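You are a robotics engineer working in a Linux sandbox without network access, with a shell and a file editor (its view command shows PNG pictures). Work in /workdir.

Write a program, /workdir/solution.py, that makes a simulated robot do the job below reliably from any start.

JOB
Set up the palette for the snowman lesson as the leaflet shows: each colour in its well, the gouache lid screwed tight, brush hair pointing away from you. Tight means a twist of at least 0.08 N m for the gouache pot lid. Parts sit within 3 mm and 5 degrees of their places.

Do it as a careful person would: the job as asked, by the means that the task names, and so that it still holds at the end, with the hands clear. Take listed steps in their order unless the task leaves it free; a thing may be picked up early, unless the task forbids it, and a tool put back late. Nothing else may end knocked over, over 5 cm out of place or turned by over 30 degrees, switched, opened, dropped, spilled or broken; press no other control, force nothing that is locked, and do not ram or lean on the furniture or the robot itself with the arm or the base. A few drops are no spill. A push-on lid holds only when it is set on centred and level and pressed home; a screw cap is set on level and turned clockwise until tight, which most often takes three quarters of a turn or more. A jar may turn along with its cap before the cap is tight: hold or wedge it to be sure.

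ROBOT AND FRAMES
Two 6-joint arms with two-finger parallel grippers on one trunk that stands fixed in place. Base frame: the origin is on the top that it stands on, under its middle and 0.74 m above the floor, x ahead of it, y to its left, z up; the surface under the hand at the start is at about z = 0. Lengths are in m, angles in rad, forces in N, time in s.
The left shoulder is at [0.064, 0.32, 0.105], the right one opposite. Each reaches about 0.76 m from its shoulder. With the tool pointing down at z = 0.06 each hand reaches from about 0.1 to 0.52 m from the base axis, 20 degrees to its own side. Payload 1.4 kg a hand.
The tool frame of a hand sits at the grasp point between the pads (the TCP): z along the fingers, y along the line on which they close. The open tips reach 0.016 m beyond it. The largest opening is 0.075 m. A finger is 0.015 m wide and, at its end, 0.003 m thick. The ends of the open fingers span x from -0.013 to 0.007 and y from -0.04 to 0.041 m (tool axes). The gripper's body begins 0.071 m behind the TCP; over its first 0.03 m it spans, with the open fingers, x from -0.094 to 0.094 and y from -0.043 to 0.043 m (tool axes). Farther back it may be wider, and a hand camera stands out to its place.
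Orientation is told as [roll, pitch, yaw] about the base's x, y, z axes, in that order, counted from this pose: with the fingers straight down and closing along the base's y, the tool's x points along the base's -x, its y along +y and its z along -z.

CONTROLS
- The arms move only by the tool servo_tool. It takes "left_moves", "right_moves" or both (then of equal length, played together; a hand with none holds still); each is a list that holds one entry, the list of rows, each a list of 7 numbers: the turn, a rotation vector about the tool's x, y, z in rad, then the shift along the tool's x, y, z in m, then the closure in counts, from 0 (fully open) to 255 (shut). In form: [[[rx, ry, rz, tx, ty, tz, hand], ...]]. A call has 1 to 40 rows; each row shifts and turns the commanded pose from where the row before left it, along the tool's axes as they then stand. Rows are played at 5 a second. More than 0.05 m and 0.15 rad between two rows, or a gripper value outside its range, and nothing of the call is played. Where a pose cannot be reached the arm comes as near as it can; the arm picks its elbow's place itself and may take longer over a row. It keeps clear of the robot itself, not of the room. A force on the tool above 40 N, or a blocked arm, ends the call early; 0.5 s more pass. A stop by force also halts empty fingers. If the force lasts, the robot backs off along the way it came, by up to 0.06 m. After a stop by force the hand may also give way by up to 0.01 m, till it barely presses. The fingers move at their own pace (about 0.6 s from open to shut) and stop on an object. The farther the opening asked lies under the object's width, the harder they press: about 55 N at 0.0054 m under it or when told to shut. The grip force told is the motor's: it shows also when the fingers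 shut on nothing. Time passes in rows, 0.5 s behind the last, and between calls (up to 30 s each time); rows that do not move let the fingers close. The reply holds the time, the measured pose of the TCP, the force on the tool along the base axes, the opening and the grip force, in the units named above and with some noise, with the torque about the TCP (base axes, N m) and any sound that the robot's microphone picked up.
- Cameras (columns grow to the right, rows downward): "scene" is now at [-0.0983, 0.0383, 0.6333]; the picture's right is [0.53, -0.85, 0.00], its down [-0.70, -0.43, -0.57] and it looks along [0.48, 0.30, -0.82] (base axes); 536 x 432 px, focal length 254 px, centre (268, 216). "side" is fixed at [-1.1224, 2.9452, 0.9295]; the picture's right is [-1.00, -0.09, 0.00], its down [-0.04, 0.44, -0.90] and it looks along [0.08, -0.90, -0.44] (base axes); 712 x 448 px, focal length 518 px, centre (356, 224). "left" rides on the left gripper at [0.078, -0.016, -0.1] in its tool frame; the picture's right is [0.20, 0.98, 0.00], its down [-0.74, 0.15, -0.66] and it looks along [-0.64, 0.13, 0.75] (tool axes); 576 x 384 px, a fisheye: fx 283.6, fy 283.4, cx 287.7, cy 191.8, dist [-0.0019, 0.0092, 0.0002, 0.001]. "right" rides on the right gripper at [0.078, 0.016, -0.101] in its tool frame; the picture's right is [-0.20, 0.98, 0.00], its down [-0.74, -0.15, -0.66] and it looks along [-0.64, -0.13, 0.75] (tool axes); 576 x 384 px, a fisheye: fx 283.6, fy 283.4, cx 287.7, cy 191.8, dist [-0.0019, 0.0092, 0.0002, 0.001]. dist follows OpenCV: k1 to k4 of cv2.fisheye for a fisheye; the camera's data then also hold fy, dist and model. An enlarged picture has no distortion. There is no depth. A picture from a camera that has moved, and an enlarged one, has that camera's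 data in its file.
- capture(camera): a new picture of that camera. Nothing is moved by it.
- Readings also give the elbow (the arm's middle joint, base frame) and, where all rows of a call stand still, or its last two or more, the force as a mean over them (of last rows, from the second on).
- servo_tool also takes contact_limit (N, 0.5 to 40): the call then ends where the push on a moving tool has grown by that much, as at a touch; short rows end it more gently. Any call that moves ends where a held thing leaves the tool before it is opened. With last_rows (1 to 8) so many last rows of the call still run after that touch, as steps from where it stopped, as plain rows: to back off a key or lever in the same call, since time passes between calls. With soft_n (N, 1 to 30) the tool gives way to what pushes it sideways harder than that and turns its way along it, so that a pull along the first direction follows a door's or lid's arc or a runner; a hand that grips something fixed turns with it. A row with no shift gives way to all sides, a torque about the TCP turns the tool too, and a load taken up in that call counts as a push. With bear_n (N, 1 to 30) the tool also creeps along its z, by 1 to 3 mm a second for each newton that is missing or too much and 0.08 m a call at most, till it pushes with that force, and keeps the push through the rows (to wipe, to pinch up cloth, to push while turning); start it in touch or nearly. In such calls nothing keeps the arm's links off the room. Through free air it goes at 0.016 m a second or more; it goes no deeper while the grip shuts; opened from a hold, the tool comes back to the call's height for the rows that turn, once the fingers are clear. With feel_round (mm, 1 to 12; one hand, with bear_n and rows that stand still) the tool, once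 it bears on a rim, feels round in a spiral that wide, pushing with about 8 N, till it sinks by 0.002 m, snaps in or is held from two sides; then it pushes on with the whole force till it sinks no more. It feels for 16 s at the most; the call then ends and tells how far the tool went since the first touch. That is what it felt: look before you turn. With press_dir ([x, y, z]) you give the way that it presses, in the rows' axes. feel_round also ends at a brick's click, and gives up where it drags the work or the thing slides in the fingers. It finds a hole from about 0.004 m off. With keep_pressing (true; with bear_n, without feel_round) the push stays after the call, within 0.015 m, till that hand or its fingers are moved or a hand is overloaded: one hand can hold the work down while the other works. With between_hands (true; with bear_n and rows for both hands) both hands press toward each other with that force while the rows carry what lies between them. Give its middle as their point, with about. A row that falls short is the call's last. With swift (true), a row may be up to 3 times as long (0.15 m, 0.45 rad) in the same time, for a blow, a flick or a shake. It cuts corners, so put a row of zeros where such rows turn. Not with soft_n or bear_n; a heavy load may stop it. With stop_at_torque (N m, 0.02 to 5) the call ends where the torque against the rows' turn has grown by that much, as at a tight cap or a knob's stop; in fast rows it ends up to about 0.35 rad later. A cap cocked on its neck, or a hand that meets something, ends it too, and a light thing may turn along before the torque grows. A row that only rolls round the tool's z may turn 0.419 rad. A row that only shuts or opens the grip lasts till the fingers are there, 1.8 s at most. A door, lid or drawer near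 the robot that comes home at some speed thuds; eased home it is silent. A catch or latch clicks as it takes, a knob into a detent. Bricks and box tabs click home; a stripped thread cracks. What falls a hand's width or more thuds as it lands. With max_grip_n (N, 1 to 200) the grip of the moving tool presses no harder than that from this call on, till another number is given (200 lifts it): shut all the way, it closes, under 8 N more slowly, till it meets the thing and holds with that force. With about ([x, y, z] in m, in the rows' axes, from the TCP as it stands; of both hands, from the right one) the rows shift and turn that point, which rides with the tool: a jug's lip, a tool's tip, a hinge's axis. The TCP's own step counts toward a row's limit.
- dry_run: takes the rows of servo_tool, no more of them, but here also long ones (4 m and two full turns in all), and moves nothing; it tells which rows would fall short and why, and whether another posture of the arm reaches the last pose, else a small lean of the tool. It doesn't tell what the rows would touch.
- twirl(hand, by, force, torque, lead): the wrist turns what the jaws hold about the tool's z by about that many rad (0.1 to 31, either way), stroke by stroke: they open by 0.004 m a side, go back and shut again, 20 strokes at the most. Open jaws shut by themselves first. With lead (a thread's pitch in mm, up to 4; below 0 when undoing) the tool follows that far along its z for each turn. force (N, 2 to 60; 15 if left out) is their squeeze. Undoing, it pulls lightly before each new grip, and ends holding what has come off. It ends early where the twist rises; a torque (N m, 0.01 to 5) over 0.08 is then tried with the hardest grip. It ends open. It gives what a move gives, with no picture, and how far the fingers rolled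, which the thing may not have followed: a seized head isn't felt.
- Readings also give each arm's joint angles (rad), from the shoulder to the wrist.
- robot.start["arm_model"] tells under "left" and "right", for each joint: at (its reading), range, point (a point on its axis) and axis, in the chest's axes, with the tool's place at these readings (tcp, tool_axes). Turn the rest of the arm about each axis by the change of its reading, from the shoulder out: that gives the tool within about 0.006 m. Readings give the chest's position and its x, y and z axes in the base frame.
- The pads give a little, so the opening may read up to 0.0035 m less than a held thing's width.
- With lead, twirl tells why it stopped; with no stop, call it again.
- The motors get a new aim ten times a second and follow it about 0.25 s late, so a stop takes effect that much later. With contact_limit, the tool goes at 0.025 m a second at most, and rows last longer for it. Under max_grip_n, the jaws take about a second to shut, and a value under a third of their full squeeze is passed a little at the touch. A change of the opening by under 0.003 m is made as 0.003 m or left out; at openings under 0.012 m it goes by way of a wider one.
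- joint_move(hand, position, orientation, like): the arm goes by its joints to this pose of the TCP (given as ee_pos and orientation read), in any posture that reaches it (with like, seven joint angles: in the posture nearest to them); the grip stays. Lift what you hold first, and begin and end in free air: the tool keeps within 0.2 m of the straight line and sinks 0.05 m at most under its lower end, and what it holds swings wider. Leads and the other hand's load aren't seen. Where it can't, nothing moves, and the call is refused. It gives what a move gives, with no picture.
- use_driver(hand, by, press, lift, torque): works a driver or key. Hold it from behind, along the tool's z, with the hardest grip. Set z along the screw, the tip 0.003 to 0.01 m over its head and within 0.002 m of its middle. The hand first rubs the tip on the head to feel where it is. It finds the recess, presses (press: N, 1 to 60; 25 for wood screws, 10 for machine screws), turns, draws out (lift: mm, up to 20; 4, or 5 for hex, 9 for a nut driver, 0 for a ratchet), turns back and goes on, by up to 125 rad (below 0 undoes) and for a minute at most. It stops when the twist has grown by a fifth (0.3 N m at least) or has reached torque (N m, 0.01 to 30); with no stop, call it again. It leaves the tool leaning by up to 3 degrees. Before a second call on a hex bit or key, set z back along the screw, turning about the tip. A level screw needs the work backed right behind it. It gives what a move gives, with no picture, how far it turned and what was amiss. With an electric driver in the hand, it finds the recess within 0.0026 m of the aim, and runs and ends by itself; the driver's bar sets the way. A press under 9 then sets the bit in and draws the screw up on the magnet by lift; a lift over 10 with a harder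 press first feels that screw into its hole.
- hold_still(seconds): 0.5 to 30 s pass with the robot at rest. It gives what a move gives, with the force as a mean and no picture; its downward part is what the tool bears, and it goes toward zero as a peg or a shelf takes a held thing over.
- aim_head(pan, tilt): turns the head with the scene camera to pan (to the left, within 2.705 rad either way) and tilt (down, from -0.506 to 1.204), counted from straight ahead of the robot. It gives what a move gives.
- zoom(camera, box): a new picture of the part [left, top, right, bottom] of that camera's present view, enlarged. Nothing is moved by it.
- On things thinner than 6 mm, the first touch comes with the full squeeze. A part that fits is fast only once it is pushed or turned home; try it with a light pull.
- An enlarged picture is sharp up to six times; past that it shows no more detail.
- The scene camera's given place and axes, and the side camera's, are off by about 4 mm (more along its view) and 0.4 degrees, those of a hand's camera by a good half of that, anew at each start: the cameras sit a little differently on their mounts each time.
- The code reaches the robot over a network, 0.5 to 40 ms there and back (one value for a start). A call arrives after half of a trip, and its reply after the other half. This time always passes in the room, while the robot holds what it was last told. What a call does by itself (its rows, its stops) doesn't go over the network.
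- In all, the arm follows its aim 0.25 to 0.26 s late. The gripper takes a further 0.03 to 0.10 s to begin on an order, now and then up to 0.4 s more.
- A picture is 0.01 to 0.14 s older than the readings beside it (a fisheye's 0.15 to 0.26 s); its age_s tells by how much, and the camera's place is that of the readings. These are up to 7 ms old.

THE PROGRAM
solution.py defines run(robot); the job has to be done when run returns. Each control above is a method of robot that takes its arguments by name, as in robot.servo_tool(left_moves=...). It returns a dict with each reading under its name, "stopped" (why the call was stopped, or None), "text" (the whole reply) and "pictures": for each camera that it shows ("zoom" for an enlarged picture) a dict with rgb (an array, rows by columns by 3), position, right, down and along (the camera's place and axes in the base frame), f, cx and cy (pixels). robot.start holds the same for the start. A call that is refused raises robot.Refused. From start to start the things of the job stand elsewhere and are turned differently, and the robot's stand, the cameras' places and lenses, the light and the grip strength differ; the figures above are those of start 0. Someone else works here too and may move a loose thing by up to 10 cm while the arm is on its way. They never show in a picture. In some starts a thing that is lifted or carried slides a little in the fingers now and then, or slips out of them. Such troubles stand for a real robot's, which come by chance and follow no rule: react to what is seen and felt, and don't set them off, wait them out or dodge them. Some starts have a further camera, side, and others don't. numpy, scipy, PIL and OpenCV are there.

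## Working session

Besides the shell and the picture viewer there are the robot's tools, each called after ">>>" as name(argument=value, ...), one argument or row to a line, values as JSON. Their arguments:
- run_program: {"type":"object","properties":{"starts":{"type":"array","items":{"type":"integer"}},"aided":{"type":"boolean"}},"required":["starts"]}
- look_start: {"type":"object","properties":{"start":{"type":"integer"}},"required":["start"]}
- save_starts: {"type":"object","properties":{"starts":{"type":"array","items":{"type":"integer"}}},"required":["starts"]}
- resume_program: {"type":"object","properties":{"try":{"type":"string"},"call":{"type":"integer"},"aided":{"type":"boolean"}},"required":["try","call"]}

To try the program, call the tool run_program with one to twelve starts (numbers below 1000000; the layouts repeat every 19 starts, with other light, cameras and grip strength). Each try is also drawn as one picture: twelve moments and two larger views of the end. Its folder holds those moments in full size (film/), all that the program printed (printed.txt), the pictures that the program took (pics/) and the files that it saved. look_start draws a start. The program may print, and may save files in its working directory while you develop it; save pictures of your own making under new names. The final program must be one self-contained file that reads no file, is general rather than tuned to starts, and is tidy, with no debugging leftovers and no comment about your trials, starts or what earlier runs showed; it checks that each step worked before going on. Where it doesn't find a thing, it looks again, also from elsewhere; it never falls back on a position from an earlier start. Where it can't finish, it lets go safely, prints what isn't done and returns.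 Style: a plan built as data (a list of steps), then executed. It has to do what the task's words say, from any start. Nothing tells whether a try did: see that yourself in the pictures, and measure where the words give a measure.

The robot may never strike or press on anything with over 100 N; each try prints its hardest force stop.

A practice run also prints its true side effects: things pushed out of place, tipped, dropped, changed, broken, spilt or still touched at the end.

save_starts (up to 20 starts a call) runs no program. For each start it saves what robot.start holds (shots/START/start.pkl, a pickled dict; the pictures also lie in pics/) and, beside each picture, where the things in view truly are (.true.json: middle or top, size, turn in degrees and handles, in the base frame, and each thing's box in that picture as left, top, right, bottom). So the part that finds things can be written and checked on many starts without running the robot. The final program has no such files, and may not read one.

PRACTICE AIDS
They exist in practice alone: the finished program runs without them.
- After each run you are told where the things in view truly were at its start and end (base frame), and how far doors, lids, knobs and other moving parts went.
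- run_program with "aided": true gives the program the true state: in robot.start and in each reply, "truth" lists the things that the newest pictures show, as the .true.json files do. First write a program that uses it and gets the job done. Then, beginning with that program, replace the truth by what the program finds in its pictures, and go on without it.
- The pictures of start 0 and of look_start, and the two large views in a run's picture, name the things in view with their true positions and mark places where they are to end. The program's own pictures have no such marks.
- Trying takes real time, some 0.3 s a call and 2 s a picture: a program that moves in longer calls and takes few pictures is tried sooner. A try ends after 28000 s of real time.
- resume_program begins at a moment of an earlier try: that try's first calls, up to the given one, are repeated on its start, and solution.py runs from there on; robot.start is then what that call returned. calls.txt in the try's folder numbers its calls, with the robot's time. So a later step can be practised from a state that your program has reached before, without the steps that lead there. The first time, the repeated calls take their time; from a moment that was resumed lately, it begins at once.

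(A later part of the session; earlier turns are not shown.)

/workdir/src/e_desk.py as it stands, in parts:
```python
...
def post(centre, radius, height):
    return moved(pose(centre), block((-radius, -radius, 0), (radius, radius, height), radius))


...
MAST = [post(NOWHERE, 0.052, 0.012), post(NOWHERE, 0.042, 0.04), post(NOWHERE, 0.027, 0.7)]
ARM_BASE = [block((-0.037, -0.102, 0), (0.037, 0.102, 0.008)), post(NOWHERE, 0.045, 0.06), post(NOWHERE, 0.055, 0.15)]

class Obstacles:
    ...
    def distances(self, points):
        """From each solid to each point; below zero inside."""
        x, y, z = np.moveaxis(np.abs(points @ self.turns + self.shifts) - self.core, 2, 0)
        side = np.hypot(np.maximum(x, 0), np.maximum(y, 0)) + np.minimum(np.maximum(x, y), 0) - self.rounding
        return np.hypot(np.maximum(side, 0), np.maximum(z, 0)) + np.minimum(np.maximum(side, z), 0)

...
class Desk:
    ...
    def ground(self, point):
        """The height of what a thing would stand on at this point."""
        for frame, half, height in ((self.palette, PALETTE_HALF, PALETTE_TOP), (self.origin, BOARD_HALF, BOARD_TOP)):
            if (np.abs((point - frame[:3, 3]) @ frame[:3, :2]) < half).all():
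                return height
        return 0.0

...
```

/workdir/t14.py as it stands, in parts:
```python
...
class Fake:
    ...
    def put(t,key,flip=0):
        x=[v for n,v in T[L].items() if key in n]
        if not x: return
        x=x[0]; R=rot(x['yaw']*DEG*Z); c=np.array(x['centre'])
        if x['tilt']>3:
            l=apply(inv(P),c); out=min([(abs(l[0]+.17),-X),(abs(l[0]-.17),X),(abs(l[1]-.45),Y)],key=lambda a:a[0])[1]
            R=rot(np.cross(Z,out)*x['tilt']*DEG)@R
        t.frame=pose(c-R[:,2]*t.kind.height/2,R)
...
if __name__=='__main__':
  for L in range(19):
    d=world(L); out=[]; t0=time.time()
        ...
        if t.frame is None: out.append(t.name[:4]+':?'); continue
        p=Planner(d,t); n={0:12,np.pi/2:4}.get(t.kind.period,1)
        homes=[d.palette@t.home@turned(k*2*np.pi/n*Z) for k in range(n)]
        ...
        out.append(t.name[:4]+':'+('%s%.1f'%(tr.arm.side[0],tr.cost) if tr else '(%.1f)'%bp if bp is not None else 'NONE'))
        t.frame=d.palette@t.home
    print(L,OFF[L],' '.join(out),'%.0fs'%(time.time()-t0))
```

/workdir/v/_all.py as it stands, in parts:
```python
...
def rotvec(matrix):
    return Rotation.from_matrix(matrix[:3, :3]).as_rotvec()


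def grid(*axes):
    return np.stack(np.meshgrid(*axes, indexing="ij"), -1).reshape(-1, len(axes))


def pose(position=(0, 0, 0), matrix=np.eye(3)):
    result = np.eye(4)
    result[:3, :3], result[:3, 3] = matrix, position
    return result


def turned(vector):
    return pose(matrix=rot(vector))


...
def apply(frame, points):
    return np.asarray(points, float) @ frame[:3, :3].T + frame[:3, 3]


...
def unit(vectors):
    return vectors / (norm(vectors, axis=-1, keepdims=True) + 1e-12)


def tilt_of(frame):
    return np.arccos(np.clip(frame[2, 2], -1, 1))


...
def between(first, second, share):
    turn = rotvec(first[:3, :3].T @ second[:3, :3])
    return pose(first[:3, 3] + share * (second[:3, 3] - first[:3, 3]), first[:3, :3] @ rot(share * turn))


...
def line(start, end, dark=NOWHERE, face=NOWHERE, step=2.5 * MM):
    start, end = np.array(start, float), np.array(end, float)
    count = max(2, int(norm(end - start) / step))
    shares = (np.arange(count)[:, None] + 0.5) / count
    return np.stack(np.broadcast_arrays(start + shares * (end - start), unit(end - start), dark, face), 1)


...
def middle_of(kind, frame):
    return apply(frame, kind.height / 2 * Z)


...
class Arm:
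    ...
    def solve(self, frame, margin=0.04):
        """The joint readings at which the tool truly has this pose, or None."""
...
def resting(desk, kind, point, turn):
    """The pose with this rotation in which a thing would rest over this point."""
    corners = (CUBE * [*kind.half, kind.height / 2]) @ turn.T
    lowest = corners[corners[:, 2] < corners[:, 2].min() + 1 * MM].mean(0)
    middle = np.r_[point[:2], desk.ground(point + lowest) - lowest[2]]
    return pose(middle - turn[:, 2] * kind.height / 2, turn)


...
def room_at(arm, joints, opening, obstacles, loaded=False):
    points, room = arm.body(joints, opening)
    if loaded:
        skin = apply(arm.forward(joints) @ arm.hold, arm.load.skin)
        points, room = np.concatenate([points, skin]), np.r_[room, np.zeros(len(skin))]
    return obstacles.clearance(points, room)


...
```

```bash
cd /workdir && cat > src/h_grasps.py <<'E'
# ------------------------------------------------------------- grasp planning

PAD = 0.008
CARRY = 0.055
STAGING_COST = 0.8
SKEWS = [turned(skew) for skew in DEG * grid((-24, -12, 0, 12, 24), (0,), (-26, -13, 0, 13, 26)) if skew.any()]
Access = namedtuple("Access", "cost frame tool opening")
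Transfer = namedtuple("Transfer", "cost arm grip pick put home")


def grips_of(kind):
    """Tool poses in the thing's frame: each way to close on it, at each lean about that line."""
    count = {0: 12, np.pi / 2: 4}.get(kind.period, 2)
    grips = []
    for yaw, lean in grid(np.arange(count) * 2 * np.pi / count, np.arange(-180, 180, 10) * DEG):
        turn = rot(yaw * Z) @ rot(-lean * Y) @ FINGERS_DOWN
        point = kind.pinch + 0.007 * (np.cos(lean) + abs(np.sin(lean)) - 1) * Z
        if abs(lean) > 45 * DEG:
            point = 0.5 * (kind.pinch + kind.height / 2 * Z) - 0.002 * turn[:, 2]
        grips.append(pose(point - PAD * turn[:, 2], turn))
    return grips


def hover_of(tool, thing, frame):
    """The pose, back along the fingers, from which the hand looks at the thing."""
    level = max(CARRY + 0.007, apply(frame, thing.skin)[:, 2].max() + 0.012) + 0.016
    return tool @ pose(-np.clip((level - tool[2, 3]) / -tool[2, 2], 0.03, 0.065) * Z)


def lifted_of(tool, thing, frame):
    """The pose in which the thing is carried off, or brought in."""
    height = max(CARRY - apply(frame, thing.skin)[:, 2].min(), 0.03)
    return pose(height * (Z - 0.6 * tool[:3, 2] * [1, 1, 0])) @ tool


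def access(arm, obstacles, thing, frame, grip, gaps, skew=None):
    """How well the arm gets at the thing in this pose with this grip, its pads one of these gaps off; or None.

    With a skew the pads come askew to the thing and straighten it as they close."""
    tool, width, cost = frame @ grip, thing.kind.width, 0.0
    if skew is not None:
        tool = tool @ pose(PAD * Z) @ skew @ pose(-PAD * Z)
        across = apply(inv(tool) @ frame, thing.skin)[:, 1]
        tool, width = tool @ pose((across.min() + across.max()) / 2 * Y), np.ptp(across)
        cost = 0.4 + 2 * norm(rotvec(skew))
    slant = np.arccos(np.clip(-tool[2, 2], -1, 1))
    if slant > 52 * DEG or width + 2 * min(gaps) > WIDEST:
        return None
    hover, postures = hover_of(tool, thing, frame), []
    for step in (tool, between(tool, hover, 0.35), hover, lifted_of(tool, thing, frame)):
        postures.append(arm.solve(step))
        if postures[-1] is None:
            return None
    room, opening = max((min(side, *(room_at(arm, joints, width + 2 * side, obstacles) + 1 * MM
                                     for joints in postures[:2])), width + 2 * side) for side in gaps)
    if room < 2 * MM or min(room_at(arm, joints, opening, obstacles) for joints in postures[2:]) < 2 * MM:
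        return None
    slack = np.abs(np.array(postures)[..., None] - arm.chain.limits).min()
    cost += 0.5 * slant + 2 * slant ** 2 + 0.4 * max(0, 1 - slack / 0.25) + max(0, 1 - room / min(max(gaps), 5 * MM))
    return Access(cost, frame, tool, min(opening, WIDEST))


def cheapest(options):
    return min(filter(None, options), key=lambda option: option.cost, default=None)


class Planner:
    """Works out by which arm and grip, and by way of which resting place, a thing gets home."""
    PICK_GAPS, PUT_GAPS = (3.5 * MM, 8 * MM), (2.5 * MM,)

    def __init__(self, desk, thing):
        self.desk, self.thing = desk, thing
        self.grips = grips_of(thing.kind)
        self.keys = list(itertools.product(desk.arms, range(len(self.grips))))
        self.obstacles = {arm: desk.obstacles(arm, thing, other_arm=False) for arm in desk.arms}
        count = {0: 12, np.pi / 2: 4}.get(thing.kind.period, 1)
        self.homes = [desk.palette @ thing.home @ turned(k * 2 * np.pi / count * Z) for k in range(count)]

    def accesses(self, keys, frames, gaps, skews=(None,)):
        """The best access, over these poses and skews, for each arm and grip."""
        found = {(arm, index): cheapest(access(arm, self.obstacles[arm], self.thing, frame, self.grips[index], gaps, skew)
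                                        for frame in frames for skew in skews) for arm, index in keys}
        return {key: value for key, value in found.items() if value}

    def picks(self):
        picks = self.accesses(self.keys, [self.thing.frame], self.PICK_GAPS)
        if self.thing.kind.half[0] < 0.05 and min((pick.cost for pick in picks.values()), default=9) > 1.5:
            others = [key for key in self.keys if key not in picks]
            picks.update(self.accesses(others, [self.thing.frame], self.PICK_GAPS, SKEWS))
        return picks

    def seats(self, keys):
        """A screw lid has to be held square to the wrist's axis."""
        square = [key for key in keys if self.thing.kind is not LID or self.grips[key[1]][2, 2] < -0.999]
        return self.accesses(square, self.homes, self.PUT_GAPS)

    def join(self, picks, puts, home):
        return cheapest(Transfer(picks[key].cost + puts[key].cost * (2 if home else 0.3), key[0], self.grips[key[1]],
                                 picks[key], puts[key], home) for key in picks if key in puts)

    def spots(self, turns):
        """Free, level resting poses, those first that both hands get at well."""
        desk, kind = self.desk, self.thing.kind
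        obstacles = self.obstacles[desk.arms[0]]
        points = apply(desk.origin, grid(np.arange(-0.24, 0.15, 0.03), np.arange(-0.42, 0.43, 0.03), (0,)))
        reaches = np.array([norm((points - arm.chain.base)[:, :2], axis=1) for arm in desk.arms])
        for point in points[np.argsort(np.abs(reaches - 0.33).max(0))]:
            frames = []
            for turn in turns:
                frame = resting(desk, kind, point, turn)
                skin = apply(frame, self.thing.skin)
                grounds = {desk.ground(spot) for spot in skin + 0.008 * unit(skin - middle_of(kind, frame))}
                if len(grounds) > 1 or PALETTE_TOP in grounds or obstacles.distances(skin)[2:].min() < 0.02:
                    continue
                frames.append(frame)
            if frames:
                yield frames

    def staged(self, picks, seats, tilts):
        """The best first transfer of those that rest the thing at one of these tilts for a second one."""
        kind, best = self.thing.kind, None
        span = kind.period if tilts == LEVEL else 2 * np.pi
        turns = [rot(yaw * Z) @ rot(tilt * X) for tilt in tilts for yaw in np.arange(0, span + 1e-6, 30 * DEG)[:-1 if span else 1]]
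        for number, frames in enumerate(self.spots(turns)):
            for frame in frames:
                count = {0: 12, np.pi / 2: 4}.get(kind.period, 1) if tilts == LEVEL else 1
                alike = [frame @ turned(k * 2 * np.pi / count * Z) for k in range(count)]
                first = self.join(picks, self.accesses(picks, alike, self.PUT_GAPS), False)
                second = first and self.onward(frame, seats)
                if second:
                    best = cheapest([best, first._replace(cost=first.cost + second.cost + STAGING_COST)])
            if number > 30 or best and number > 1:
                break
        return best

    def onward(self, frame, seats):
        """How the thing would go on from a resting pose: home, or else on to its feet."""
        if tilt_of(frame) < 5 * DEG:
            return self.join(self.accesses(seats, [frame], self.PICK_GAPS), seats, True)
        picks = self.accesses(self.keys, [frame], self.PICK_GAPS)
        upright = [resting(self.desk, self.thing.kind, frame[:3, 3], rot(yaw * Z)) for yaw in np.arange(0, 360, 45) * DEG]
        return self.join(picks, self.accesses(picks, upright, self.PUT_GAPS), False)

    def next_transfer(self, homeward=True):
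        picks, seats = self.picks(), self.seats(self.keys)
        direct = self.join(picks, seats, True) if homeward else None
        if not picks or direct and direct.cost < cheapest(picks.values()).cost + STAGING_COST + 0.1:
            return direct
        picks = dict(sorted(picks.items(), key=lambda item: item[1].cost)[:12])
        seats = dict(sorted(seats.items(), key=lambda item: item[1].cost)[:16])
        return cheapest([direct, self.staged(picks, seats, LEVEL)]) or self.staged(picks, seats, (np.pi / 2,))


E
python3 - <<'E'
s=open('/workdir/t14.py').read()
a=s.index("        p=Planner(d,t)"); b=s.index("        t.frame=d.palette@t.home")
s=s[:a]+'''        o=''
        for k in range(3):
            p=Planner(d,t); tr=p.next_transfer()
            if tr is None: o+='NONE'; break
            sl=lambda a:np.arccos(-a.tool[2,2])/DEG
            o+='%s%.0f/%.0f'%(tr.arm.side[0],sl(tr.pick),sl(tr.put))+('*' if gap(tr.pick.tool,tr.pick.frame@tr.grip)[1]>.01 else '')+('!%.1f'%tr.pick.cost if tr.pick.cost>1.5 else '')
            if tr.home: break
            t.frame=tr.put.frame; o+='>'
        out.append(t.name[:4]+':'+o)
'''+s[b:]
s=s.replace("for L in range(19):","for L in map(int,sys.argv[1:]) if sys.argv[1:] else range(19):")
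open('/workdir/t14.py','w').write(s)
s=open('/workdir/src/e_desk.py').read()
s=s.replace("post(NOWHERE, 0.045, 0.06), post(NOWHERE, 0.055, 0.15)]","post(NOWHERE, 0.045, 0.14)]")
open('/workdir/src/e_desk.py','w').write(s)
E
time python3 t14.py
```

```text
0 0 leaf:l0/0 lemo:l30/30>l0/0 oran:l0/0 ochr:l10/10 turq:l20/20 coba:l0/0 viol:l0/0 grey:l10/10 sien:l0/0 red:l0/0 rose:l0/0* blac:l30/30>l0/0 dish:l0/0 pot:l24/40>l0/0 dipp:r20/20>l0/0 teal:l10/10 redb:l20/20 18s
1 0 leaf:l0/0 lemo:l20/20 oran:l0/0 ochr:l10/10 turq:l20/20 coba:l0/0 viol:l0/0 grey:l10/10 sien:l0/0 red:l0/0 rose:l0/0 blac:NONE dish:l0/0 pot:l0/0 dipp:l20/20 teal:l10/10 redb:l20/20 10s
2 -0.4 leaf:l20/20 lemo:l10/10 oran:r0/0 ochr:l0/0 turq:l10/10>r0/0 coba:l0/0>r0/0 viol:l0/0>r0/0 grey:l28/40>r0/0 sien:l10/10 red:l0/0 rose:r0/0 blac:l4/20>r0/0 dish:r0/0 pot:l0/0>r0/0 dipp:r10/10 teal:r10/10 redb:r0/0 17s
3 -0.4 leaf:l20/20 lemo:l10/10 oran:l10/10 ochr:l0/0 turq:l12/20>r0/0 coba:l0/0>r0/0 viol:r10/10 grey:l10/10>r0/0 sien:r0/0 red:l10/10 rose:r0/0 blac:l0/0>r0/0 dish:r0/0 pot:l16/30>r0/0 dipp:r0/0 teal:r10/10 redb:r0/0 16s
4 0 leaf:l0/0 lemo:l40/40>l0/0 oran:l0/0 ochr:l0/0 turq:l20/20 coba:l0/0 viol:l0/0 grey:l20/20 sien:l0/0 red:l0/0 rose:l0/0 blac:l20/20 dish:l0/0 pot:l0/0 dipp:l0/0 teal:l10/10 redb:l20/20 9s
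5 -0.5 leaf:r0/0 lemo:l0/0>r0/0 oran:r0/0 ochr:r10/10 turq:l4/20>r0/0 coba:r0/0 viol:r0/0 grey:l10/10>r0/0 sien:l0/0>r0/0 red:l20/20>r0/0 rose:r0/0 blac:l0/0>r0/0 dish:r0/0 pot:r10/10 dipp:r10/10 teal:r0/0 redb:r0/0 17s
6 0 leaf:l0/0 lemo:l0/0 oran:l0/0 ochr:l40/40>l0/0 turq:l20/20 coba:l0/0 viol:l0/0 grey:l20/20 sien:l0/0 red:l30/30>l0/0 rose:l0/0 blac:l20/20 dish:l0/0 pot:l0/0 dipp:l20/20 teal:l10/10 redb:l20/20 10s
7 -0.1 leaf:l0/0 lemo:l30/30>l0/0 oran:l0/0 ochr:l10/10 turq:l0/0 coba:l0/0 viol:l0/0 grey:l10/10 sien:l0/0 red:l0/0 rose:NONE blac:l10/10 dish:l10/10 pot:l19/0 dipp:r10/10 teal:l40/40 redb:r0/0>l0/0 12s
8 -0.4 leaf:l20/20 lemo:l22/40>r0/0 oran:r0/0 ochr:l0/0 turq:l8/10*>r0/0 coba:NONE viol:r0/0 grey:l5/20>r0/0 sien:l10/10 red:l0/0 rose:r0/0 blac:l0/0>r0/0 dish:r0/0 pot:r0/0 dipp:r10/10 teal:r10/10 redb:r0/0 16s
9 -0.1 leaf:l0/0 lemo:l20/20 oran:l0/0 ochr:l10/10 turq:l23/40>l0/0 coba:l0/0 viol:NONE grey:l10/10 sien:l0/0 red:l0/0 rose:l0/0 blac:l0/0 dish:l10/10 pot:l0/0 dipp:r10/10 teal:l40/40 redb:r0/0>l0/0 13s
10 -0.5 leaf:r0/0 lemo:l0/0>r0/0 oran:r0/0 ochr:l23/0 turq:l20/20>r0/0 coba:l0/0>r0/0 viol:r10/10 grey:l23/40>r0/0 sien:l0/0>r0/0 red:l10/10>r0/0 rose:r0/0 blac:l0/0>r0/0 dish:r0/0 pot:r0/0 dipp:r0/0 teal:r0/0 redb:r0/0 19s
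11 -0.4 leaf:l20/20 lemo:l10/10 oran:l10/10 ochr:l30/40>r0/0 turq:l0/0>r0/0 coba:l0/0>r0/0 viol:l0/0>r0/0 grey:l0/0>r0/0 sien:l10/10 red:l0/0 rose:r0/0 blac:l5/20>r0/0 dish:r0/0 pot:l0/0>r0/0 dipp:r0/0 teal:r10/10 redb:r0/0 20s
12 -0.5 leaf:l0/0>r0/0 lemo:l21/40>r0/0 oran:r0/0 ochr:r10/10 turq:l20/20>r0/0 coba:r10/10 viol:l0/0>r0/0 grey:l0/0>r0/0 sien:r10/10 red:l10/10>r0/0 rose:r0/0 blac:l0/0>r0/0 dish:r0/0 pot:r0/0 dipp:r0/0 teal:r0/0 redb:r0/0 19s
13 -0.6 leaf:r0/0 lemo:l10/10>r0/0 oran:r0/0 ochr:r10/10 turq:l10/10>r0/0 coba:r0/0 viol:r0/0 grey:l20/20>r0/0 sien:r0/0 red:r0/0 rose:r0/0 blac:l0/0>r0/0 dish:r0/0 pot:r0/0 dipp:r10/10 teal:r10/10 redb:r20/20 15s
14 -0.4 leaf:l20/20 lemo:l33/50>l10/10 oran:r0/0 ochr:l0/0 turq:l10/10>r0/0 coba:r0/0 viol:r0/0 grey:l0/0>r0/0 sien:l10/10 red:l0/0 rose:r0/0 blac:l0/0>r0/0 dish:r0/0 pot:r10/10 dipp:r0/0 teal:r10/10 redb:r0/0 16s
15 -0.35 leaf:l4/10*!2.0 lemo:l10/10 oran:l0/0 ochr:l0/0 turq:l26/40>r10/10 coba:r10/10 viol:l0/0>r0/0 grey:l0/0>r0/0 sien:l0/0 red:l10/10 rose:l18/40>r0/0 blac:l0/0>r0/0 dish:r10/10 pot:l0/0>r0/0 dipp:r0/0 teal:r20/20 redb:r10/10 23s
16 -0.5 leaf:r0/0 lemo:l3/20>r0/0 oran:r0/0 ochr:l0/0 turq:l22/40>r0/0 coba:r0/0 viol:r16/0 grey:l21/40>r0/0 sien:l0/0>r0/0 red:l10/10>r0/0 rose:r21/0 blac:l0/0>r0/0 dish:r0/0 pot:r0/0 dipp:r20/20 teal:r0/0 redb:r0/0 16s
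17 -0.4 leaf:l20/20 lemo:l10/10 oran:r0/0 ochr:l0/0 turq:l0/0>r0/0 coba:l0/0>r0/0 viol:r0/0 grey:l0/0>r0/0 sien:l10/10 red:l0/0 rose:l0/0>r0/0 blac:l0/0>r0/0 dish:r0/0 pot:r0/0 dipp:r0/0 teal:r10/10 redb:r0/0 19s
18 -0.5 leaf:r0/0 lemo:l20/20>r0/0 oran:r0/0 ochr:l0/0 turq:l0/0>r0/0 coba:r0/0 viol:r0/0 grey:l0/0>r0/0 sien:r10/10 red:l10/30>r0/0 rose:r0/0 blac:l10/10>r0/0 dish:r0/0 pot:r0/0 dipp:r0/0 teal:r0/0 redb:r0/0 16s
real	5m2.621s
user	5m1.667s
sys	0m0.071s
```

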